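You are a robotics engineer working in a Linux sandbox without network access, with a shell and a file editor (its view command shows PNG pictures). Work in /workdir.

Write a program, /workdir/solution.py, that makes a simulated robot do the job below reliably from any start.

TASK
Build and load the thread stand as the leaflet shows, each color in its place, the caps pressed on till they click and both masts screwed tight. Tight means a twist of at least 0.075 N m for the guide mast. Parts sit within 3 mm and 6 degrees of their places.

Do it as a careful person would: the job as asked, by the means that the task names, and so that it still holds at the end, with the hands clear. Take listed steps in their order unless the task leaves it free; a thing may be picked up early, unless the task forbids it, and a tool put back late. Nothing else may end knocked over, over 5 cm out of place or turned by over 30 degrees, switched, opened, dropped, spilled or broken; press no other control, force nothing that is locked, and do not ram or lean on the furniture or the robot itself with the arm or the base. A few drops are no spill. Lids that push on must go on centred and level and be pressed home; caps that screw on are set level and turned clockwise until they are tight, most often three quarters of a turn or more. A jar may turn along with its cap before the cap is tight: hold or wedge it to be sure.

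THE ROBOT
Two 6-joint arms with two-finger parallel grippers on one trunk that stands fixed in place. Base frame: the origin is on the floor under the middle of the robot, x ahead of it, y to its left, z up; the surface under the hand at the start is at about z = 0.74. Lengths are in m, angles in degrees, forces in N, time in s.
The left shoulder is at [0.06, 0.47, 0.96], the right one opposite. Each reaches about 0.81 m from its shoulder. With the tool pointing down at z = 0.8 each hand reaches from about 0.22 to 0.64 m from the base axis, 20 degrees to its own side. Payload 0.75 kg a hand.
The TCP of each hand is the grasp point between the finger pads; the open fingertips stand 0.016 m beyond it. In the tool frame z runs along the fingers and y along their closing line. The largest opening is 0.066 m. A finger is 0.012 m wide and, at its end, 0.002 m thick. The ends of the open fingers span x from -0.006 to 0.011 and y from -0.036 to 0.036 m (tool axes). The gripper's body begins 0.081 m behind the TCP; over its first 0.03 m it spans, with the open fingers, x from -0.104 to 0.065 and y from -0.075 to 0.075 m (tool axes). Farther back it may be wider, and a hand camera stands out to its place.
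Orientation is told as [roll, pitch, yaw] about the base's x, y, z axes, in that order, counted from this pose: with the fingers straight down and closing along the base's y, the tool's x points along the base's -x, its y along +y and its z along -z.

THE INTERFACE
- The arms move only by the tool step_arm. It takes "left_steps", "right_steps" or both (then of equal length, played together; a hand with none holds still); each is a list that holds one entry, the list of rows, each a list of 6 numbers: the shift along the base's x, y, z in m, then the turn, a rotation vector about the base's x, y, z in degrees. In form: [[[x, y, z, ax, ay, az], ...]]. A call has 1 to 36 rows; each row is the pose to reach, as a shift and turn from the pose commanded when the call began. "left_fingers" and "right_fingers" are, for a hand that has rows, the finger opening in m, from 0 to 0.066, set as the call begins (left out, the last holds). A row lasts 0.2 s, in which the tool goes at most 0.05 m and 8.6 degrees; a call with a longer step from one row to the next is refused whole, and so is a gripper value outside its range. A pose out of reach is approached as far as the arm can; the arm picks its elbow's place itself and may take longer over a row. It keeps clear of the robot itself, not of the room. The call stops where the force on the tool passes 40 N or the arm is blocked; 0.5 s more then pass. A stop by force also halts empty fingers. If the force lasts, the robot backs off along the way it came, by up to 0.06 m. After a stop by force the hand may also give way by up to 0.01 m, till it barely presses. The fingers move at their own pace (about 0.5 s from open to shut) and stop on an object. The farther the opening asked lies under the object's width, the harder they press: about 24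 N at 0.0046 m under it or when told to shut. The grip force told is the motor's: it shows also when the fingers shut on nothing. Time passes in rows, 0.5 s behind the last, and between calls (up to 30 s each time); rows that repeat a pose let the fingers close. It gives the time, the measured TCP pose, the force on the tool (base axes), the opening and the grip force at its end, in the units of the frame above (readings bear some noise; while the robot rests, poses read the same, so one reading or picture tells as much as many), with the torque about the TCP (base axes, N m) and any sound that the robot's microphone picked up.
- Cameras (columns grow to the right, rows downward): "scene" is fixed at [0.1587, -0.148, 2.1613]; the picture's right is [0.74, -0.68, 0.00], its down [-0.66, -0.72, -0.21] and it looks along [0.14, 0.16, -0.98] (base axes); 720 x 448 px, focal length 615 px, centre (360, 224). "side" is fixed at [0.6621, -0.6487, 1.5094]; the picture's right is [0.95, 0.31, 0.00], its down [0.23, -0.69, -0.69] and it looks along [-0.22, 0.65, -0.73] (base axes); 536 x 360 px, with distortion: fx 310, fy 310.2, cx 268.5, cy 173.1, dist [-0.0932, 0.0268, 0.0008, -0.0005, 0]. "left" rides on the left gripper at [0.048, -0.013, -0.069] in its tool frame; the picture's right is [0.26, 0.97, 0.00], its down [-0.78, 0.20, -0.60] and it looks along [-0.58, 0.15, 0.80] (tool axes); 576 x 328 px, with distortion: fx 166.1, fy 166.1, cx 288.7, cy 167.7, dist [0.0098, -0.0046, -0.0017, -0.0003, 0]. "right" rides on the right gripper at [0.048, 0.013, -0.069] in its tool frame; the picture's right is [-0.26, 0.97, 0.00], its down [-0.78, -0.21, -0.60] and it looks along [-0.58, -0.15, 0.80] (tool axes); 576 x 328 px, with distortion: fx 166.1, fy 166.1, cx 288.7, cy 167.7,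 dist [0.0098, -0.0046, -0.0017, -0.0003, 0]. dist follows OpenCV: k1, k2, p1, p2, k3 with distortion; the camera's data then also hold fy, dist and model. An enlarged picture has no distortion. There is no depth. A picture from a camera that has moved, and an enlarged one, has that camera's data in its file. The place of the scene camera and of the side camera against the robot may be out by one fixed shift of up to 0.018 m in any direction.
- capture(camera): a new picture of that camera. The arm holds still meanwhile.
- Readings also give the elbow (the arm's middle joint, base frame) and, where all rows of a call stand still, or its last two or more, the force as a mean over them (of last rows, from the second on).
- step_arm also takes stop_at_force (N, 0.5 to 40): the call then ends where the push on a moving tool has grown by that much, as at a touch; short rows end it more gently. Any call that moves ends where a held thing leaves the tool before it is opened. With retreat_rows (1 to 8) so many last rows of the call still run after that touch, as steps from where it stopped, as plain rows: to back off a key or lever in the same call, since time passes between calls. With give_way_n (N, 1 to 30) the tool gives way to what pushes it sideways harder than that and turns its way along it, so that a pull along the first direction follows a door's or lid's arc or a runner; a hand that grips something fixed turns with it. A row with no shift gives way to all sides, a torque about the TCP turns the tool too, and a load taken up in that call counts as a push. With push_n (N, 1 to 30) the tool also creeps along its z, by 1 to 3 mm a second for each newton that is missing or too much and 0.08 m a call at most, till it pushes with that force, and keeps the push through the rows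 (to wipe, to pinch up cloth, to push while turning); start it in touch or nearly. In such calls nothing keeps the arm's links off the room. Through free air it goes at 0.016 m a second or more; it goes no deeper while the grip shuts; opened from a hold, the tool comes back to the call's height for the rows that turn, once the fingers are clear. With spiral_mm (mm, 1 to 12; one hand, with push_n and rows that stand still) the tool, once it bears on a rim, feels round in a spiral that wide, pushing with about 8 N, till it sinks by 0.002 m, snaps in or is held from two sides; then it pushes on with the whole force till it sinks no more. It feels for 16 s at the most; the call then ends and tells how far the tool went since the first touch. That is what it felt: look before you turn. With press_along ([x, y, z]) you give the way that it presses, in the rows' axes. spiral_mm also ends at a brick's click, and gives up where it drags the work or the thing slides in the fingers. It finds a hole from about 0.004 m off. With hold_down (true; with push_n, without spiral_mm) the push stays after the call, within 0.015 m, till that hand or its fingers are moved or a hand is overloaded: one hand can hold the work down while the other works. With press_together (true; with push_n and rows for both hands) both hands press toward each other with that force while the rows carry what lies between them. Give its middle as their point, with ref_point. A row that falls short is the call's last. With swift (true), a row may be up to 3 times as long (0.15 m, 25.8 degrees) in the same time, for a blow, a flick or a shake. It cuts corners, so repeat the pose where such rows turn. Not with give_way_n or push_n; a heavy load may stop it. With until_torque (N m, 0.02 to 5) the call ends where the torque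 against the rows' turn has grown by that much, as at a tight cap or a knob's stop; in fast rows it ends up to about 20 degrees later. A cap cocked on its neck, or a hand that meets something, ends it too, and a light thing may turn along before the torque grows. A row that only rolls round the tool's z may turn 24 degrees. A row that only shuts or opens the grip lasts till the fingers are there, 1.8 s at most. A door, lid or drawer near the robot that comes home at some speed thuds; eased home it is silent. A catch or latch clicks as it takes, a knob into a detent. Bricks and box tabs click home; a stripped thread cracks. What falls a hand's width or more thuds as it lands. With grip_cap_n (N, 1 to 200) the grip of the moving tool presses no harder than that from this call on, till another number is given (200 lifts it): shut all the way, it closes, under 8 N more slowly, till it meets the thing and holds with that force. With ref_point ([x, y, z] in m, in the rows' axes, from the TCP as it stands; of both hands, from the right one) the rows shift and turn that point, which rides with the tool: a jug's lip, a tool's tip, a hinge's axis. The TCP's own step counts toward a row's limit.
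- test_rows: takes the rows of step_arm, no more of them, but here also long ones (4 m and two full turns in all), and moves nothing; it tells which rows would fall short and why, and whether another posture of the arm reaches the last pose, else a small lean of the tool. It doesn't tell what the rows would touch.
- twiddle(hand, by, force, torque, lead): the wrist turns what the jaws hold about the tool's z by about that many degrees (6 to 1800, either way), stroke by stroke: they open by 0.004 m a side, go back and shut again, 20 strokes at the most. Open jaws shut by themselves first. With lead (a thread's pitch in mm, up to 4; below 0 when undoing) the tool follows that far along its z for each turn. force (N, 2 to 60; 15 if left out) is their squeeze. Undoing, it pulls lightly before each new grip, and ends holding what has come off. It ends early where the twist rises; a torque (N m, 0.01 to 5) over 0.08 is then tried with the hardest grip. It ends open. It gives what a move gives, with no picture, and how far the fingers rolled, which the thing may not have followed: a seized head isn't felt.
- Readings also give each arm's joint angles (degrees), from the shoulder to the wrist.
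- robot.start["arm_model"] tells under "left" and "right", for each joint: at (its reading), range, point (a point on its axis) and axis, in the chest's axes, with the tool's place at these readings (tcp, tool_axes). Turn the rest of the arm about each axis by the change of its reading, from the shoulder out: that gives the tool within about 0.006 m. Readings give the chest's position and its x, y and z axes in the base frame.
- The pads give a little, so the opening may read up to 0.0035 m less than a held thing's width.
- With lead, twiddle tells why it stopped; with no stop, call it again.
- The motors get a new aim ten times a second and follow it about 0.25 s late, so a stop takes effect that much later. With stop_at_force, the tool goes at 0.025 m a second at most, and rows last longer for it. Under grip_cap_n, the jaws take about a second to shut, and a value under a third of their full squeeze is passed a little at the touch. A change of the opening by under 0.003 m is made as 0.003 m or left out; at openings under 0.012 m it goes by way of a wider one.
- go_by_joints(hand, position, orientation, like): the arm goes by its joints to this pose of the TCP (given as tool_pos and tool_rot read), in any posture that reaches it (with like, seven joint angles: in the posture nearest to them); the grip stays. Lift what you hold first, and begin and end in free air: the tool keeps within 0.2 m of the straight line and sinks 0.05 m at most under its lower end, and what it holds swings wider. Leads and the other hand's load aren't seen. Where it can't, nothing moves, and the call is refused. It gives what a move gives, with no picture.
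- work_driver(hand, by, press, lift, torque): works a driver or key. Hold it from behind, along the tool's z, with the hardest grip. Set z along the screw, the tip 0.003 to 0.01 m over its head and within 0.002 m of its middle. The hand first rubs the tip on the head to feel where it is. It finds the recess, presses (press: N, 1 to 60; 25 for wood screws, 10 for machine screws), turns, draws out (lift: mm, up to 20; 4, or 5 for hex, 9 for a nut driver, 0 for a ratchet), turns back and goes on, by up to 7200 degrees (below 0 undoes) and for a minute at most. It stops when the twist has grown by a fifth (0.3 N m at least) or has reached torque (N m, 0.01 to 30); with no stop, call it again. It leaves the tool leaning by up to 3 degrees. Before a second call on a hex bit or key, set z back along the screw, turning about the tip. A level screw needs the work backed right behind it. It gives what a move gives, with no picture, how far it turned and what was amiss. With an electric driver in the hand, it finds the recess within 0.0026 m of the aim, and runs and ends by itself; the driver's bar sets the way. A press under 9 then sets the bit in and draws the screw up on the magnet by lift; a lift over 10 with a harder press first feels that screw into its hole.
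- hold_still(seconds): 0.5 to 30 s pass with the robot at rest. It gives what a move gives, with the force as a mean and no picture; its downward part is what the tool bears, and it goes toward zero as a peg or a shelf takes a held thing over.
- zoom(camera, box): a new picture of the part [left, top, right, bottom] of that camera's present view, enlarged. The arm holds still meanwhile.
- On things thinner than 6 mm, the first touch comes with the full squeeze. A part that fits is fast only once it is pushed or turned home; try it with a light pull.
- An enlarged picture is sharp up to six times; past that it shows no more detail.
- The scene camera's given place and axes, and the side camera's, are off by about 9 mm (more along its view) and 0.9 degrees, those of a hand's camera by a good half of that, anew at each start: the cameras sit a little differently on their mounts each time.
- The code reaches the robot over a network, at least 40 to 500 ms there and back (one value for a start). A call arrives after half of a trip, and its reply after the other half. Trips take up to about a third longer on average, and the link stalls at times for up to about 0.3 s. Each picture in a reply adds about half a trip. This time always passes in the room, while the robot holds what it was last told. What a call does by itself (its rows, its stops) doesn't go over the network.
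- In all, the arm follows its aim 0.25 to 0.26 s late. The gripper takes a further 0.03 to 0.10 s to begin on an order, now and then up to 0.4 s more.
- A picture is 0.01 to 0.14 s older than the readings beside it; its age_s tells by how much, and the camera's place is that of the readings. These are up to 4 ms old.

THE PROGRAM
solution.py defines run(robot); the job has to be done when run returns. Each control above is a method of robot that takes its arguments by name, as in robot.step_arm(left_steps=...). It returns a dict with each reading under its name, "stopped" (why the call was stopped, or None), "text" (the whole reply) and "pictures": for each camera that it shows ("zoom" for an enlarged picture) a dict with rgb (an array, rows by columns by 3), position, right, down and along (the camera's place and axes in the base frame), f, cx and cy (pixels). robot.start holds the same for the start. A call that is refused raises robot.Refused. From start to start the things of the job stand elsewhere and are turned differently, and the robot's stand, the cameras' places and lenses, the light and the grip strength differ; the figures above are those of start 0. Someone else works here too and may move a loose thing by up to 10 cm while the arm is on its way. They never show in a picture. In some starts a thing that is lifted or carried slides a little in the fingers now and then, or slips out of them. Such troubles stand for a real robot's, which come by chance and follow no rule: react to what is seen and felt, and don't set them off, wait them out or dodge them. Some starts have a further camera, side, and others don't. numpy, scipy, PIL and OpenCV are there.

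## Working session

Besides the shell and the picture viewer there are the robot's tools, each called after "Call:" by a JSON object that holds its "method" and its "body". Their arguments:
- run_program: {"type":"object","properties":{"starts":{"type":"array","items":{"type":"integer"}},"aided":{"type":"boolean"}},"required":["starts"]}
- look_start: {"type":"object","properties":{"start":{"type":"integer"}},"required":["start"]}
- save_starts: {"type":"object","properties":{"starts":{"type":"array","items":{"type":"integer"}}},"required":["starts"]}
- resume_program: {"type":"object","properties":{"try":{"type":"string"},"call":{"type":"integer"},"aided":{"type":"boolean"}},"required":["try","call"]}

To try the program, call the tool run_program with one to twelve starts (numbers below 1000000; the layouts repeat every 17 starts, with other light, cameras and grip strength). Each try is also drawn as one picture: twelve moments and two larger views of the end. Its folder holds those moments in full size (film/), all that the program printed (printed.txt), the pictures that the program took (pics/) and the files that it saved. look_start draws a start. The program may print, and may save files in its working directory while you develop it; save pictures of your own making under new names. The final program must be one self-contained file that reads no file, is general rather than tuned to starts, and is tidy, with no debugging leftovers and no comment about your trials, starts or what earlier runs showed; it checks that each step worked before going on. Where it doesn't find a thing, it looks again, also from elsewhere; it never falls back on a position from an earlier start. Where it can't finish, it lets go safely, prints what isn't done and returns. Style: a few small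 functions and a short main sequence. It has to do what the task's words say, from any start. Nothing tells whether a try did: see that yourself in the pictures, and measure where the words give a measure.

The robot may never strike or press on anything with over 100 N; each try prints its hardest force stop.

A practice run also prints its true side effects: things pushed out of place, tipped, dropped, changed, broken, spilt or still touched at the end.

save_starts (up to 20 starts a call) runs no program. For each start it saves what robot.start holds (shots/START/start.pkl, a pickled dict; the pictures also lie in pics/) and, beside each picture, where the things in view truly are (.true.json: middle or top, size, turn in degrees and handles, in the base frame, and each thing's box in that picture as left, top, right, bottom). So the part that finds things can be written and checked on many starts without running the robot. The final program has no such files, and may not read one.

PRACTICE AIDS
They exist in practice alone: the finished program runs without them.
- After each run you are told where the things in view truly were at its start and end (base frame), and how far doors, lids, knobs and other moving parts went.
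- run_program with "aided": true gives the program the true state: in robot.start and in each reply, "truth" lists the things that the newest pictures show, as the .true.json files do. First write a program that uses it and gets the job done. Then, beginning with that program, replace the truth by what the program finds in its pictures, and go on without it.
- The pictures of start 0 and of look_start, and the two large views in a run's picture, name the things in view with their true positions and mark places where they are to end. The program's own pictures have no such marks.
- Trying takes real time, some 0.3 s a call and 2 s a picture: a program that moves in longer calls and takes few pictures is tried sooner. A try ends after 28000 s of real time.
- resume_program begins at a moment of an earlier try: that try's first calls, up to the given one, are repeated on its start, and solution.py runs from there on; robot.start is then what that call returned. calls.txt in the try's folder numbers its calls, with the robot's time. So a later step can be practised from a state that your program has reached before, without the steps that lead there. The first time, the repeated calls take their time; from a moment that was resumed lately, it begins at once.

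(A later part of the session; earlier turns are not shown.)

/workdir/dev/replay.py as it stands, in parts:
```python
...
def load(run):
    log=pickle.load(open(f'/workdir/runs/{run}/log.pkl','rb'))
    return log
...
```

View /workdir/runs/056_start193/film.png

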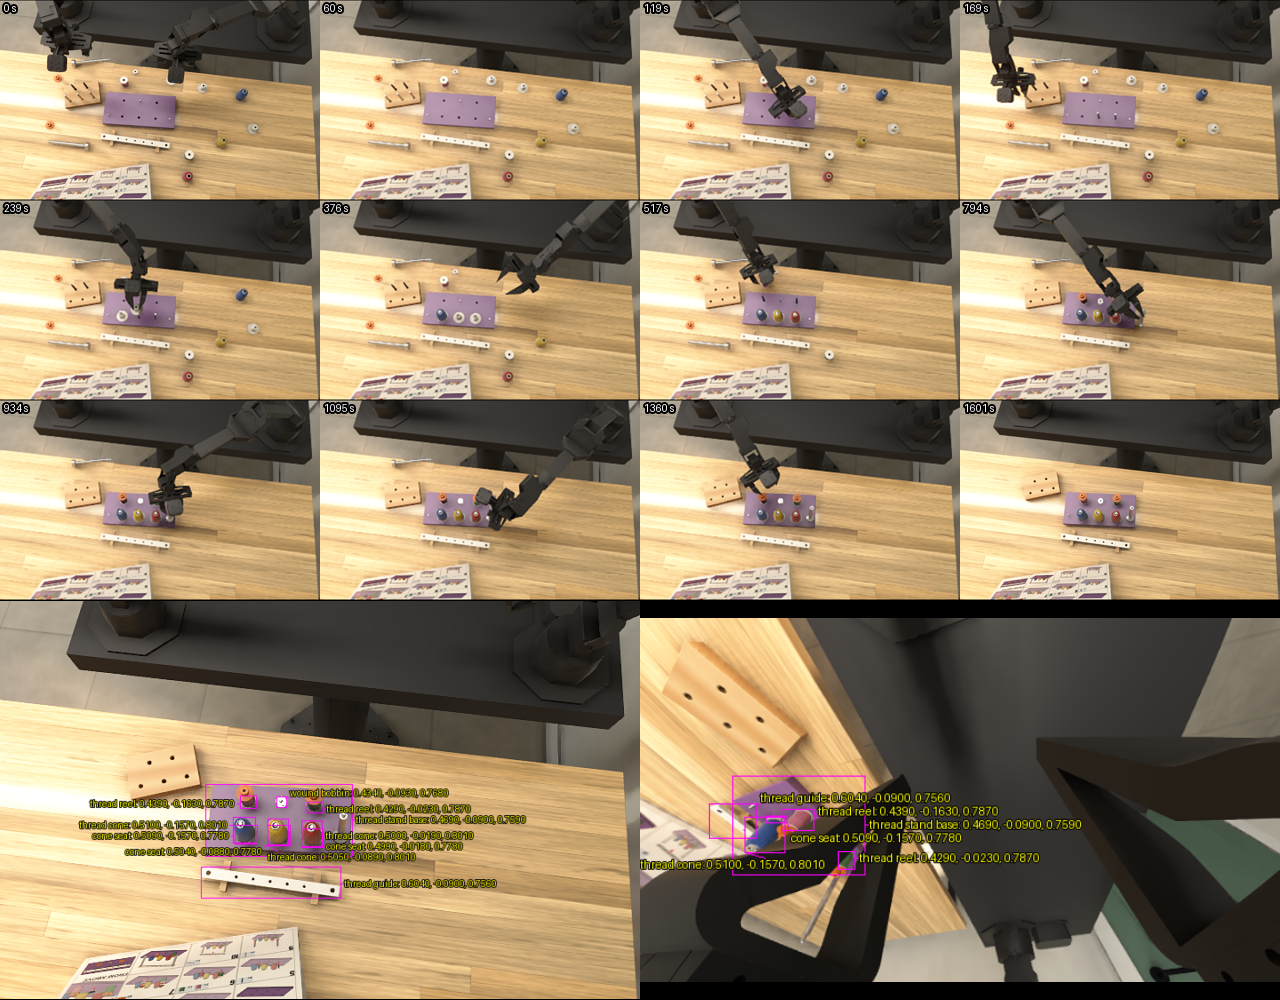

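```bash
cd /workdir; cmp solution.py dev/final_056.py && echo same; wc -l solution.py; sed -n 1,60p src/30_kinematics.py
```

```text
same
1998 solution.py

# ---------------------------------------------------------------- kinematics

SIDE = {'left': 1, 'right': -1}
OTHER = {'left': 'right', 'right': 'left'}
SHOULDER = {hand: np.array([0.06, 0.47 * side, 0.96]) for hand, side in SIDE.items()}
UPPER, FOREARM, WRIST = np.array([0.06, 0, 0.3]), 0.3, 0.1997
FLANGE = np.array([[0, 0, 1.0], [0, 1, 0], [-1, 0, 0]])
DOWN = np.diag([-1.0, 1, -1])
LIMITS = np.array([[-170, 170], [-95, 68.5], [28, 165], [-150, 150], [-98, 118], [-168, 168]]) * DEG

# An arm's errors: joint zeros, their passing changes, the shoulder's place, link lengths, the camera's seat.
ZEROS, DRIFT, STAND, LINKS, SEAT = slice(0, 6), slice(6, 12), slice(12, 18), slice(18, 20), slice(20, 26)
DRIFT_SPREAD = np.array([0.04, 0.05, 0.06, 0.15, 0.15, 0.15]) * DEG
ARM_SPREAD = np.r_[np.array([1, 1, 1.2, 3, 3, 3]) * DEG, DRIFT_SPREAD, [8 * MM] * 3, [0.3 * DEG] * 3,
                   [1.5 * MM] * 2, [5 * MM] * 3, [0.4 * DEG] * 3]
NO_ERRORS = np.zeros(len(ARM_SPREAD))


def about(axis, angle):
    return turn(np.eye(3)[axis] * angle)


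def links(hand, q, errors=NO_ERRORS):
    """Elbow, wrist and tool pose at the joint readings q."""
    q = q + errors[ZEROS] + errors[DRIFT]
    R = turn(errors[STAND][3:]) @ about(2, q[0]) @ about(1, q[1])
    elbow = SHOULDER[hand] + errors[STAND][:3] + R @ (UPPER + errors[LINKS][0] * UP)
    R = R @ about(1, q[2] - np.pi / 2)
    wrist = elbow + R[:, 0] * (FOREARM + errors[LINKS][1])
    R = R @ about(0, q[3]) @ about(1, q[4]) @ about(0, q[5]) @ FLANGE
    return elbow, wrist, frame(wrist + WRIST * R[:, 2], R)


def forward(hand, q, errors=NO_ERRORS):
    return links(hand, q, errors)[2]


def backward(hand, T, errors=NO_ERRORS, near=np.zeros(6)):
    """The joint readings, nearest to near, for one or many tool poses; the arm is stretched if they are too far."""
    T = inv(frame(SHOULDER[hand] + errors[STAND][:3], turn(errors[STAND][3:]))) @ T
    x, y, z = (T[..., :3, 3] - WRIST * T[..., :3, 2]).T
    elbow, forearm = UPPER + errors[LINKS][0] * UP, FOREARM + errors[LINKS][1]
    upper, crank = norm(elbow), np.arctan2(elbow[0], elbow[2])
    bend = np.arccos(np.clip((x * x + y * y + z * z - upper ** 2 - forearm ** 2) / (2 * upper * forearm), -1, 0.972))
    waist = np.arctan2(y, x)
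    lean = np.arctan2(np.hypot(x, y), z) - np.arctan2(forearm * np.sin(bend), upper + forearm * np.cos(bend))
    back = Rotation.from_euler('yz', np.array([lean + bend - np.pi / 2, waist]).T).inv().as_matrix()
    M = np.moveaxis(back @ T[..., :3, :3] @ FLANGE.T, (-2, -1), (0, 1))
    q = [waist, lean - crank, bend + crank, np.arctan2(M[1, 0], -M[2, 0]), np.arccos(np.clip(M[0, 0], -1, 1)),
         np.arctan2(M[0, 1], M[0, 2])]
    q = np.array(q).T
    q, flipped = [(v - errors[ZEROS] - errors[DRIFT] + np.pi) % (2 * np.pi) - np.pi
                  for v in (q, q * [1, 1, 1, 1, -1, 1] + [0, 0, 0, np.pi, 0, np.pi])]
    return np.where((norm(q - near, axis=-1) <= norm(flipped - near, axis=-1))[..., None], q, flipped)


def joint_room(q):
    """How far the joints are from their limits, and the wrist from lying straight."""
    return np.minimum(np.minimum(q - LIMITS[:, 0], LIMITS[:, 1] - q).min(-1), abs(q[..., 4]) - 7 * DEG)
```

```bash
cd /workdir; cat /tmp/p199.py; python - <<'E'
import pickle,glob
f=sorted(glob.glob('shots/*/start.pkl'))[0]
s=pickle.load(open(f,'rb'))
for h in ('left','right'):
    m=s['arm_model'][h]
    print(h, m if not isinstance(m,dict) else {k:(v if k!='joints' else [j['range'] for j in v]) for k,v in m.items()})
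E
```

```text
import sys; sys.path.insert(0,'/tmp')
from cases import *
from why import why
rig,w,_=case('182'); th=[t for t in w.all('reel')][0]
print('leaflet',w.pose(w.all('leaflet')[0])[:3,3],yaw_of(w.pose(w.all('leaflet')[0]))/DEG)
for x in (.70,.73,.745,.763,.78):
    w.reset(th,frame([x,.145,TABLE])); P=Planner(w,th); st=P.starts()
    print(x,[(h.hand[0],round(float(h.cost),1),round(float(np.degrees(np.arccos(-h.grip[2,2]))))) for h in st])
w.reset(th,frame([.763,.145,TABLE])); why(w,th,grips('reel',False)); P=Planner(w,th)
for tilt,hgt in product((57,65,70,75,80,85),(36,42)):
    g=grip_pose([0,0,hgt],leaning(0,tilt*DEG)); tools=w.pose(th)@spins(96)@g
    low=w.joints('left',tools); high=w.joints('left',raised(tools,HOVER),low); r=np.minimum(joint_room(low),joint_room(high)); i=r.argmax()
    pts=arm_points(w,'left',low[i],P.body)
    print(tilt,hgt,fits_in_hand('reel',31.5,g),'room %.1f low %.1f high %.1f n %d'%(r[i]/DEG,joint_room(low[i])/DEG,joint_room(high[i])/DEG,(r>0).sum()),np.round(low[i]/DEG),'table %.1f'%((pts[:,2].min()-TABLE)/MM),'clear %.1f'%(clearance(pts,P.things)/MM))
left {'at': [52.4, 19.66, 0.0, 71.13, 0.1, 90.05, 52.32], 'range': [[-175.0, 175.0], [-104.0, 70.0], [0.0, 0.0], [2.0, 178.0], [-175.0, 175.0], [-105.0, 126.0], [-175.0, 175.0]], 'point': [[0.06, 0.47, -0.0481], [0.06, 0.47, 0.0], [0.06, 0.47, 0.0], [0.1558, 0.3456, 0.2625], [0.2778, 0.1872, 0.2597], [0.3388, 0.1079, 0.2583], [0.3378, 0.1091, 0.1536]], 'axis': [[0.0, 0.0, -1.0], [0.7923, 0.6102, 0.0], [0.0, 0.0, 0.0], [0.7923, 0.6102, 0.0], [-0.6101, 0.7922, 0.0138], [0.7922, 0.6102, -0.0017], [0.0103, -0.0106, 0.9999]], 'slides': [False, False, False, False, False, False, False], 'tcp': [0.3369, 0.1101, 0.0586], 'tool_axes': [[-1.0, 0.0005, 0.0095], [0.0006, 0.9999, 0.0106], [-0.0095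, 0.0106, -0.9999]]}
right {'at': [51.77, 16.26, 0.0, 80.68, -0.05, 83.79, 51.65], 'range': [[-175.0, 175.0], [-104.0, 70.0], [0.0, 0.0], [2.0, 178.0], [-175.0, 175.0], [-105.0, 126.0], [-175.0, 175.0]], 'point': [[0.06, -0.47, -0.048], [0.06, -0.47, 0.0], [0.06, -0.47, 0.0], [0.1473, -0.3591, 0.2713], [0.2702, -0.2031, 0.2472], [0.3316, -0.1252, 0.2351], [0.3309, -0.1263, 0.1304]], 'axis': [[0.0, 0.0, 1.0], [-0.7856, 0.6188, 0.0], [0.0, 0.0, 0.0], [-0.7856, 0.6188, 0.0], [0.6142, 0.7798, -0.1208], [-0.7856, 0.6187, -0.0009], [-0.0072, -0.0105, -0.9999]], 'slides': [False, False, False, False, False, False, False], 'tcp': [0.3303, -0.1273, 0.0354], 'tool_axes': [[-1.0, -0.0015, 0.0064], [-0.0016, 0.9999, -0.0105], [-0.0064, -0.0105, -0.9999]]}
```

```bash
cd /workdir; cat runs/056_start199/printed.txt | head -30; grep -n -i "left the tool" runs/056_start199/calls.txt | cut -c1-260; echo; cat runs/056_start193/printed.txt | head; grep -n -i "left the tool" runs/056_start193/calls.txt | cut -c1-260; ls src; wc -l src/*
```

```text
Trying again, as the right arm was held up (stopped in row 3 (right hand): the held thing left the tool; the commanded pose is now the measured one).
Trying again, as the left arm was held up (stopped in row 6 (left hand): the held thing left the tool; the commanded pose is now the measured one).
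Trying again, as the pink reel is not where it was.
Trying again, as no hand can bring the pink reel to its place.
Trying again, as no hand can bring the pink reel to its place.
Trying again, as no hand can bring the pink reel to its place.
Trying again, as no hand can bring the pink reel to its place.
Trying again, as no hand can bring the pink reel to its place.
Giving up, as no hand can bring the pink reel to its place. Not in place: guide, cap, cap, green reel, pink reel, mast, mast, bobbin.

Trying again, as the cap does not sit in its place.
Trying again, as the right arm was held up (stopped in row 6 (right hand): the held thing left the tool; the commanded pose is now the measured one).
Trying again, as the fingers missed the mast.
Trying again, as no hand can bring the mast to its place.
Trying again, as no hand can bring the mast to its place.
Trying again, as the fingers missed the mast.
Trying again, as the fingers missed the mast.
Giving up, as no hand can bring the mast to its place. Not in place: guide, mast.
10_geometry.py
20_parts.py
30_kinematics.py
40_vision.py
50_world.py
60_robot.py
65_motion.py
66_survey.py
68_look.py
70_plan.py
75_handle.py
77_fasten.py
80_job.py
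  221 src/10_geometry.py
   51 src/20_parts.py
   70 src/30_kinematics.py
  165 src/40_vision.py
  236 src/50_world.py
  125 src/60_robot.py
  110 src/65_motion.py
  219 src/66_survey.py
  178 src/68_look.py
  204 src/70_plan.py
  156 src/75_handle.py
   76 src/77_fasten.py
  211 src/80_job.py
 2022 total
```

```bash
cd /workdir; cat src/60_robot.py src/65_motion.py src/70_plan.py
```

```text
# ---------------------------------------------------------------- driving the robot

PLAY = np.array([0.17, 1.1, 0.4, 0.2, 0.25, 0.2]) * DEG   # friction holds a joint this far either side of its rest
STIFFNESS = np.array([43, 265, 227, 10, 60, 10])          # N m per radian
SAG = np.array([0, -1.2, -0.35, 0, -0.1, 0]) * DEG        # the mean of command minus reading


class Rig:
    """The robot together with the estimate of its world."""

    def __init__(self, robot):
        self.robot, start = robot, robot.start
        self.lens = {name: start['pictures'][name] for name in ('scene', 'left', 'right')}
        self.world = World(camera_pose(self.lens['scene']))
        self.slack, self.sounds = {hand: np.zeros(6) for hand in SIDE}, ''
        self.take(start)
        for hand in SIDE:
            self.world.mount[hand] = inv(forward(hand, self.world.q[hand])) @ camera_pose(self.lens[hand])

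    def take(self, reply):
        """Takes in the readings of a reply."""
        self.reading = reply
        self.sounds += str(reply.get('heard', ''))
        for hand, side in SIDE.items():
            R = Rotation.from_euler('xyz', reply[hand + '_tool_rot'], degrees=True).as_matrix() @ DOWN
            coarse = np.delete(reply[hand + '_joint angles'], 2) * DEG * [-side, 1, 1, -side, 1, -side]
            self.world.moved(hand, polish(hand, frame(reply[hand + '_tool_pos'], R), coarse))
            self.world.width[hand] = reply[hand + '_width']
        return reply

    def call(self, tool, **arguments):
        try:
            return self.take(getattr(self.robot, tool)(**arguments))
        except self.robot.Refused as refusal:
            raise Failed(f'{tool} was refused: {refusal}')

    def drive(self, hand, path, width=None, pace=1.0, touching=False, **options):
        """Moves through joint readings, with the commands led by what friction will hold back."""
        world, commands = self.world, []
        at, slack = world.q[hand], self.slack[hand]
        before = at + SAG + slack
        for q in path:
            lead = np.where(abs(q - at) > 0.01 * DEG, np.sign(q - at) * PLAY, np.clip(slack, -PLAY, PLAY))
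            first, last = at + SAG + slack, q + SAG + lead
            if abs(lead - slack).max() > 0.3 * DEG and abs(q - at).max() < 6 * DEG:
                commands += list(np.linspace(first, at + SAG + lead, 1 + row_count(hand, first, at + SAG + lead, 1))[1:])
                first = commands[-1]
            commands += list(np.linspace(first, last, 1 + row_count(hand, first, last, pace))[1:])
            at, slack = q, lead
        commands.append(commands[-1])
        if width is not None:
            options[hand + '_fingers'] = float(width)
        for i in range(0, len(commands), 36):
            rows = [row(forward(hand, before), forward(hand, c)) for c in commands[i:i + 36]]
            reply = self.call('step_arm', **{hand + '_steps': [rows]}, **options)
            before = commands[i:i + 36][-1]
            lag = before - SAG - world.q[hand]
            trace('drive', hand, lag, at - world.q[hand], reply)  # DEV
            short = 'leant' in reply['text'] or ('out of reach' in reply['text'] and abs(lag).max() > 4 * DEG)
            if reply['stopped'] or short:
                self.slack[hand] = -SAG
                raise Failed(f"the {hand} arm was held up ({reply['stopped'] or 'it fell short'})")
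        self.slack[hand] = lag if touching else slack + 0.4 * (lag - slack)
        return reply

    def swing(self, hand, q):
        """Takes the wrist through lying straight: by the joints, which is safer, or else in rows."""
        side, T = SIDE[hand], forward(hand, q + SAG)
        try:
            reply = self.call('go_by_joints', hand=hand, position=T[:3, 3].tolist(),
                              orientation=Rotation.from_matrix(T[:3, :3] @ DOWN).as_euler('xyz', degrees=True).tolist(),
                              like=np.insert(q / DEG * [-side, 1, 1, -side, 1, -side], 2, 0).tolist())
        except Failed:
            trace('refused', fmt(self.world.q[hand] / DEG), fmt(q / DEG))  # DEV
            reply = self.drive(hand, [q])
        self.slack[hand] = q - self.world.q[hand]
        trace('swung', hand, fmt(self.slack[hand] / DEG))  # DEV
        if reply['stopped']:
            raise Failed(f'the {hand} wrist could not be turned over')

    def fingers(self, hand, width):
        """Sets the opening and gives the one that is reached."""
        if self.call('step_arm', **{hand + '_steps': [[[0.0] * 6] * 3], hand + '_fingers': float(width)})['stopped']:
            raise Failed(f'the {hand} fingers were stopped')
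        return self.world.width[hand]

    def picture(self, camera, points=None, margin=0.0):
        """An enlarged picture around points of the world, or the whole view."""
        lens, world = self.lens[camera], self.world
        size = np.array(lens['rgb'].shape[1::-1])
        middle, half = size / 2, size / 2
        if points is not None:
            seen = put(inv(world.camera(camera)), points)
            depth = np.maximum(seen[:, 2:], 0.02)
            uv = np.array([lens['cx'], lens['cy']]) + lens['f'] * seen[:, :2] / depth
            low = np.clip((uv - lens['f'] * margin / depth).min(0), 0, size)
            high = np.clip((uv + lens['f'] * margin / depth).max(0), 0, size)
            half = size / 2 * np.clip(((high - low) / size).max(), 1 / 6, 1)
            middle = np.clip((low + high) / 2, half, size - half)
        corners = [int(round(v)) for v in np.r_[middle - half, middle + half]]
        return view_of(camera, self.robot.zoom(camera=camera, box=corners)['pictures']['zoom'])


def polish(hand, T, q):
    """The joints near q that give the pose T as read, which is finer than the angles as read."""
    scale = np.r_[[1 / (0.05 * MM)] * 3, [1 / (0.03 * DEG)] * 3]
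    for _ in range(2):
        off, J = jacobian(lambda q: scale * untwist(inv(T) @ forward(hand, q)), q)
        q = q - np.linalg.solve(J.T @ J + np.eye(6) / DEG ** 2, J.T @ off)
    return q


def row(origin, T):
    turned = Rotation.from_matrix(T[:3, :3] @ origin[:3, :3].T).as_rotvec(degrees=True)
    return [float(v) for v in np.r_[T[:3, 3] - origin[:3, 3], turned]]


def row_count(hand, a, b, pace):
    poses = [forward(hand, q) for q in np.linspace(a, b, 7)]
    steps = np.array([untwist(inv(p) @ n) for p, n in zip(poses, poses[1:])]) * 6
    most = max(norm(steps[:, :3], axis=1).max() / 0.045, norm(steps[:, 3:], axis=1).max() / (8 * DEG),
               abs(b - a).max() / (14 * DEG))
    return int(most / pace) + 1



# ---------------------------------------------------------------- moving without touching anything

PLATFORM = Shape(box(-400, 185, -620, 620, 760, 855),
                 *[Lathe([(120, 850), (85, 950), (85, 1050)], at=(60, 470 * side, 0)) for side in SIDE.values()])
HOVER = 45 * MM


def parked(hand):
    return np.array([-90 * SIDE[hand], -35, 130, 0, 85, 0]) * DEG


def obstacles(world, skip=None, others=()):
    """Shape, middle and inverse pose of all that stands about, and of other shapes in their poses."""
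    found = [(t.shape, world.pose(t)) for t in world.things if t.carrier not in SIDE and t is not skip]
    return [(shape, put(pose, shape.middle), inv(pose)) for shape, pose in [*found, *others, (PLATFORM, np.eye(4))]]


def arm_points(world, hand, q, body):
    """Points of the forearm and of the body that the tool carries."""
    elbow, wrist, tool = links(hand, q, world.x[world.arm[hand]])
    axis = np.linspace(wrist, (wrist + elbow) / 2, 8)
    return np.vstack([put(tool, body), *(axis + 0.035 * way for way in np.r_[np.eye(3), -np.eye(3)])])


def clearance(points, things):
    """How far the points stay from the table and the things, up to 4 cm."""
    least, low, high = min(0.04, points[:, 2].min() - TABLE + 2 * MM), points.min(0), points.max(0)
    for shape, middle, back in things:
        if least > 0 and norm(middle - np.clip(middle, low, high)) < shape.radius + least:
            local = put(back, points)
            near = (abs(local - shape.middle) < shape.half + least).all(1)
            if near.any():
                least = min(least, shape.distance(local[near]).min())
    return least


def line(world, hand, q, T, step=10 * MM):
    """Joint readings along the straight way from the readings q to the tool pose T."""
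    start = forward(hand, q, world.x[world.arm[hand]])
    way, path = untwist(inv(start) @ T), [q]
    count = int(max(norm(way[:3]) / step, norm(way[3:]) / (3 * DEG))) + 1
    for i in range(count):
        path.append(world.joints(hand, start @ twist(way * (i + 1) / count), path[-1]))
    return path[1:]


def glide(rig, hand, T, **options):
    """Goes straight to the tool pose, or as far over it as keeps arm and hand off the table."""
    world, q = rig.world, rig.world.q[hand]
    lowest = arm_points(world, hand, world.joints(hand, T, q), world.hand_shape(hand).points)[:, 2].min()
    return rig.drive(hand, line(world, hand, q, raised(T, max(0, TABLE + 0.5 * MM - lowest))), **options)


def rise(rig, hand, height, **options):
    return glide(rig, hand, raised(rig.world.tool(hand), height), **options)


def lifted(world, hand, q, top):
    """Joint readings on a way up to the height top: straight as far as the joints allow, else by the shoulder alone."""
    path, tool = [q], lambda q: forward(hand, q, world.x[world.arm[hand]])
    for step in np.diff([*np.arange(tool(q)[2, 3], top - 1 * MM, 0.02), top]):
        last = path[-1]
        q = world.joints(hand, raised(tool(last), step), last)
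        straight = joint_room(q) > min(0, joint_room(last)) and abs(q - last).max() < 10 * DEG
        path.append(q if straight else last - [0, step / 0.6, 0, 0, 0, 0])
    return path


def corners_between(a, b):
    """The corners of a way from the joint readings a to b on which the wrist, if it has to turn over, does so alone."""
    if a[4] * b[4] >= 0:
        return [a, b]
    straight, bend = a + (b - a) * a[4] / (a[4] - b[4]), np.eye(6)[4] * np.sign(a[4]) * 11 * DEG
    return [a, straight + bend, straight - bend, b]


def travel(rig, hand, goal, width=None):
    """Goes to the joint readings goal, over the top of whatever stands in the way."""
    world, routes = rig.world, []
    things, ends = obstacles(world), (world.q[hand], goal)
    body = np.vstack([world.hand_shape(hand).points] +
                     [put(world.own(t), t.shape.points) for t in world.things if t.carrier == hand])
    for top in np.arange(min(forward(hand, q, world.x[world.arm[hand]])[2, 3] for q in ends), 1.25, 0.03):
        out, back = [lifted(world, hand, q, top) for q in ends]
        corners = corners_between(out[-1], back[-1])
        across = np.vstack([np.linspace(a, b, 2 + int(abs(b - a).max() / (3 * DEG))) for a, b in zip(corners, corners[1:])])
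        routes.append((min(clearance(arm_points(world, hand, q, body), things) for q in across), out, corners, back))
        if routes[-1][0] > 0.03:
            break
    least, out, corners, back = max(routes, key=lambda route: route[0])
    if least < 0.01:
        raise Failed(f'there is no free way for the {hand} hand')
    if len(corners) > 2:
        rig.drive(hand, out + corners[1:2])
        rig.swing(hand, corners[2])
        out = []
    rig.drive(hand, out + back[::-1], width)


def park(rig, hand):
    if abs(rig.world.q[hand] - parked(hand)).max() > 10 * DEG:
        travel(rig, hand, parked(hand))


def reach(rig, hand, T, height, width=None):
    """Brings the hand to a height over the tool pose T, with the other one out of the way."""
    park(rig, OTHER[hand])
    travel(rig, hand, lifted(rig.world, hand, rig.world.joints(hand, T), T[2, 3] + height)[-1], width)


# ---------------------------------------------------------------- choosing hands, grips and stops

PAD = np.array([4, 0, 9]) * MM
# For each kind: the height at which it is best gripped, its width there, and the opening that passes over it, in mm.
GRIPS = {'cone pin': (54, 8, 24), 'spool pin': (48, 8, 24), 'seat': (21, 20.5, 38), 'cone': (37, 37, 54),
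         'reel': (36, 31.5, 50), 'cap': (12, 17, 32), 'bobbin': (10, 20.8, 36), 'mast': (105, 14, 32),
         'guide': (7.5, 22, 36), 'brim': (1.5, 36, 50)}
# How far those that have to be set up again may still be tipped when they are let go, in degrees.
TIPPED = {'seat': 40, 'cap': 48, 'bobbin': 30}

# A way to hold a thing: its cost so far, its further cost at the goal, the tool's pose in the thing's frame before
# and after the closing fingers have squared the thing, and the tool's poses in the room for taking and putting it.
Hold = namedtuple('Hold', 'cost fitting hand grip squared tools')


class Site:
    """Where a thing goes: at xy of the host, or of the room, down from the height entry to seat, in mm.

    It is let go the height short over its seat.
    """

    def __init__(self, host, xy, entry, seat, short=0, resting=np.eye(4)):
        self.host, self.xy, self.resting = host, xy, resting
        self.seat, self.depth, self.short = seat * MM, (entry - seat) * MM, short * MM

    def pose(self, world, height=0.0):
        """The pose of a thing that is at this height over its seat."""
        host = world.pose(self.host)
        point = put(host, np.r_[np.multiply(self.xy, MM), self.seat + height])
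        return frame(point, about(2, yaw_of(host))) @ self.resting

    def is_tipped(self):
        """Whether the thing is let go so that it rights itself."""
        return 0.5 < self.resting[2, 2] < 0.99

    def settled(self, world):
        """The pose that the thing comes to rest in."""
        return frame(np.r_[self.pose(world)[:2, 3], TABLE]) if self.is_tipped() else self.pose(world)


def measures(kind, lying):
    """The entry of GRIPS for a thing; a fallen cap can only be taken by its brim."""
    return GRIPS['brim' if kind == 'cap' and lying else kind]


def grip_pose(point, R, beyond=0):
    """The tool's pose in the frame of a thing that it holds at this point, which may lie some mm beyond the pads' middle."""
    return frame(np.array(point) * MM, R) @ frame(-PAD - beyond * MM * UP)


def fits_in_hand(kind, width, grip):
    points = put(inv(grip), SHAPES[kind].points)
    return (min(solid.distance(points).min() for solid in PALM) > 3 * MM and
            finger_shape((width + 4) * MM).distance(points).min() > 0)


@lru_cache(None)
def grips(kind, lying):
    """All the holds for a thing of this kind."""
    shape, (height, width, _) = SHAPES[kind], measures(kind, lying)
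    if kind == 'guide':
        # A rolled hand has to go deeper, or its higher finger rides over the edge.
        found = [(abs(roll) / 10 + abs(skew) / 3 + max(0, beyond + abs(roll) / 5) ** 2 / 3 + (beyond < -3) / 3,
                  (s / 60) ** 2 + (tilt / 40) ** 4,
                  [0, s, height], leaning(90 * DEG, tilt * DEG), beyond, about(1, roll * DEG) @ about(2, skew * DEG))
                 for s in (0, -35, -65, -118, -132) for tilt in (0, 15, 30, 40, 47, 53)
                 for roll in (0, 10, -10, 20, -20, 28, -28) for skew in (0, 7, -7, 14, -14, 20, -20)
                 for beyond in ((1, -3) if abs(roll) < 20 else (-3, -6))]
    elif lying and kind == 'cap':
        found = [(0, np.inf, [0, 0, height], leaning(0, tilt * DEG), 0, np.eye(3))
                 for tilt in range(-165, 181, 15)]
    elif lying:
        found = [(abs(share - 0.4) * 3 + beyond / 3 + abs(skew) / 4, np.inf,
                  [0, 0, share * shape.middle[2] * 2 / MM], leaning(0, tilt * DEG), beyond, about(0, skew * DEG))
                 for share in (0.25, 0.4, 0.55, 0.7) for tilt in (-75, -60, -52, -45, 65, 75, 90, 105, 120, 130, 138)
                 for beyond in ((3.5, 6.5, 9) if 'pin' in kind else (0, 3.5)) for skew in (0, 25, -25)]
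    else:
        found = [(0, ((tilt - 25) / 15 if kind == 'mast' else (tilt - 35) / 35) ** 2,
                  [0, 0, height], leaning(0, tilt * DEG), 0, np.eye(3))
                 for tilt in (0, 8, 15, 25, 35, 43, 50, 57, 65, 75)]
    return [Hold(cost, fitting, hand, grip_pose(point, slant @ R, beyond), grip_pose(point, R, beyond), ())
            for cost, fitting, point, R, beyond, slant in found
            if fits_in_hand(kind, width, grip_pose(point, R, beyond)) for hand in SIDE]


@lru_cache(None)
def spins(count):
    return np.array([frame(R=about(2, a)) for a in np.arange(count) * 2 * np.pi / count])


def strains(world, hand, tools, height):
    """How awkward each tool pose is for the arm that comes down to it from this height."""
    low = world.joints(hand, tools)
    high = world.joints(hand, raised(tools, height), low)
    room = np.minimum(joint_room(low), joint_room(high)) * (low[:, 4] * high[:, 4] > 0)
    return np.where(room > 0, (8 * DEG / (room + 2 * DEG)) ** 2 + 0.15 * (low[:, 3] ** 2 + low[:, 5] ** 2), np.inf)


class Planner:
    """Finds the holds with which a thing can be taken and put."""

    def __init__(self, world, thing, to_come=()):
        self.world, self.thing, self.things = world, thing, obstacles(world, thing, others=to_come)
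        self.body = hand_shape(measures(thing.kind, world.is_lying(thing))[2] * MM).points
        self.corners = self.body[ConvexHull(self.body).vertices]
        self.turns = spins(48 if thing.kind in ROUND else 2)

    def crowding(self, hand, T, height):
        """How tight the way down to the tool pose is."""
        points = arm_points(self.world, hand, self.world.joints(hand, T), self.body)
        if clearance(points, self.things) < 1.5 * MM:
            return np.inf
        gap = min(clearance(points + z * UP, self.things) for z in (10 * MM, height / 2, height))
        return (8 * MM / gap) ** 2 if gap > 2.5 * MM else np.inf

    def easiest(self, holds, pose, height=HOVER, count=1):
        """The cheapest of the holds for coming down from a height to the thing's pose, or to one that looks the same."""
        poses, queue, found = pose @ self.turns, [], {}
        for hand in {hold.hand for hold in holds}:
            own = [n for n, hold in enumerate(holds) if hold.hand == hand]
            tools = (poses @ np.array([holds[n].grip for n in own])[:, None]).reshape(-1, 4, 4)
            costs = np.repeat([holds[n].cost for n in own], len(poses)) + 8 * tools[:, 2, 1] ** 2
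            costs += strains(self.world, hand, tools, height)
            costs += sum(3 * (norm(tools - tool, axis=(1, 2)) < 0.6) for tool in self.thing.failures)
            costs[(tools[:, 2, :3] @ self.corners.T).min(1) + tools[:, 2, 3] < TABLE - 0.5 * MM] = np.inf
            queue += [(costs[i], own[i // len(poses)], i % len(poses), False) for i in np.flatnonzero(costs < 40)]
        heapq.heapify(queue)
        while queue and len(found) < count and queue[0][0] < 40:
            cost, n, i, checked = heapq.heappop(queue)
            hold = holds[n]
            if checked:
                found.setdefault(n, hold._replace(cost=cost, grip=hold.squared, tools=(*hold.tools, poses[i] @ hold.grip)))
            elif n not in found:
                heapq.heappush(queue, (cost + self.crowding(hold.hand, poses[i] @ hold.grip, height), n, i, True))
        return list(found.values())

    def putting(self, holds, site, count=1):
        """The cheapest of the holds for putting the thing down; one that is held low may be let go just over the table."""
        spare = 5 * MM * (self.thing.carrier in SIDE and not site.host)
        return self.easiest(holds, site.pose(self.world, site.short + spare), site.depth + HOVER, count)

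    def fitting(self, holds, site, count=1):
        """The same for the thing's goal, where some holds do better than others, unless it is only a stop on the table."""
        return self.putting([hold._replace(cost=hold.cost + hold.fitting) if site.host else hold for hold in holds],
                            site, count)

    def ends(self, site):
        """The best holds for the goal among those with which the thing can be taken off the table."""
        holds = grips(self.thing.kind, False)
        return self.fitting([hold for hold in holds if put(hold.grip, self.corners)[:, 2].min() > -0.5 * MM], site, 8)

    def stops(self, site, lying):
        """Free sites where the thing may rest for a while, the nearest to its goal first."""
        world, kind, table = self.world, self.thing.kind, self.world.table_points()
        if 'pin' in kind and not lying:
            found = [Site(world.all('base')[0], xy, BASE_TOP, PIN_FOOT) for xy in CONE_HOLES + SPOOL_HOLES]
        else:
            ways = [np.eye(4)] if kind in ROUND else spins(24)[:12]
            if lying:
                ways = [raised(pose, -TABLE) for pose in resting(kind, True)[1::12]]
            elif kind in TIPPED and world.is_lying(self.thing):
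                R = about(1, TIPPED[kind] * DEG)
                ways += list(spins(6) @ frame(-(self.thing.shape.points @ R[2]).min() * UP, R))
            found = [Site(None, p[:2] / MM, TABLE / MM, TABLE / MM, 0, way) for way in ways for p in table
                     if p[0] < 0.62 and abs(p[1]) < 0.5]
        for stop in sorted(found, key=lambda s: norm((s.pose(world) - site.pose(world))[:2, 3])):
            points = put(stop.pose(world), self.thing.shape.points) + stop.depth * UP
            if (norm(points[::20, None, :2] - table[:, :2], axis=2).min(1).max() < 0.04 and
                    all(clearance(points + z * UP, self.things) > 25 * MM for z in (0.026, 0.06))):
                yield stop

    def detours(self, starts, ends, stops, best):
        """Legs to stops where one of the holds ends can take over, till none can be much cheaper than the best."""
        for n, stop in enumerate(islice(stops, 150 if starts and ends else 0)):
            if best < starts[0].cost + ends[0].cost + 4 + n / 30:
                break
            for onward in self.easiest(ends, stop.settled(self.world), stop.depth + HOVER):
                for hold in self.putting(starts, stop):
                    best = min(best, hold.cost + onward.cost + 2)
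                    yield hold.cost + onward.cost + 2, hold, stop

    def starts(self):
        """The hold in which the thing is, or the best ones to take it with."""
        thing, pose, grip = self.thing, self.world.pose(self.thing), inv(self.world.own(self.thing))
        if thing.carrier in SIDE:
            return [Hold(0, thing.fitting, thing.carrier, grip, grip, ())]
        return self.easiest(grips(thing.kind, not is_standing(pose)), pose, count=16)

    def next_leg(self, site, direct=False):
        """A hold and the site to take the thing to with it: the goal, or a stop from which other holds get there."""
        kind, pose, starts = self.thing.kind, self.world.pose(self.thing), self.starts()
        legs = [(hold.cost, hold, site) for hold in self.fitting(starts, site)]
        best = legs[0][0] if legs else np.inf
        if best > 7 and not direct:
            legs += self.detours(starts, self.ends(site), self.stops(site, False), best)
        if not legs and kind in ROUND and (not is_standing(pose) or self.thing.carrier in SIDE):
            raising = [hold for hold in grips(kind, True) if hold.grip[2, 2] < -0.1]
            legs += self.detours(starts, raising, self.stops(site, True), best)
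        TR['why'] = len(starts)  # DEV
        if not legs:
            raise Failed(f'no hand can bring the {self.thing} to its place')
        return min(legs, key=lambda leg: leg[0])[1:]
```

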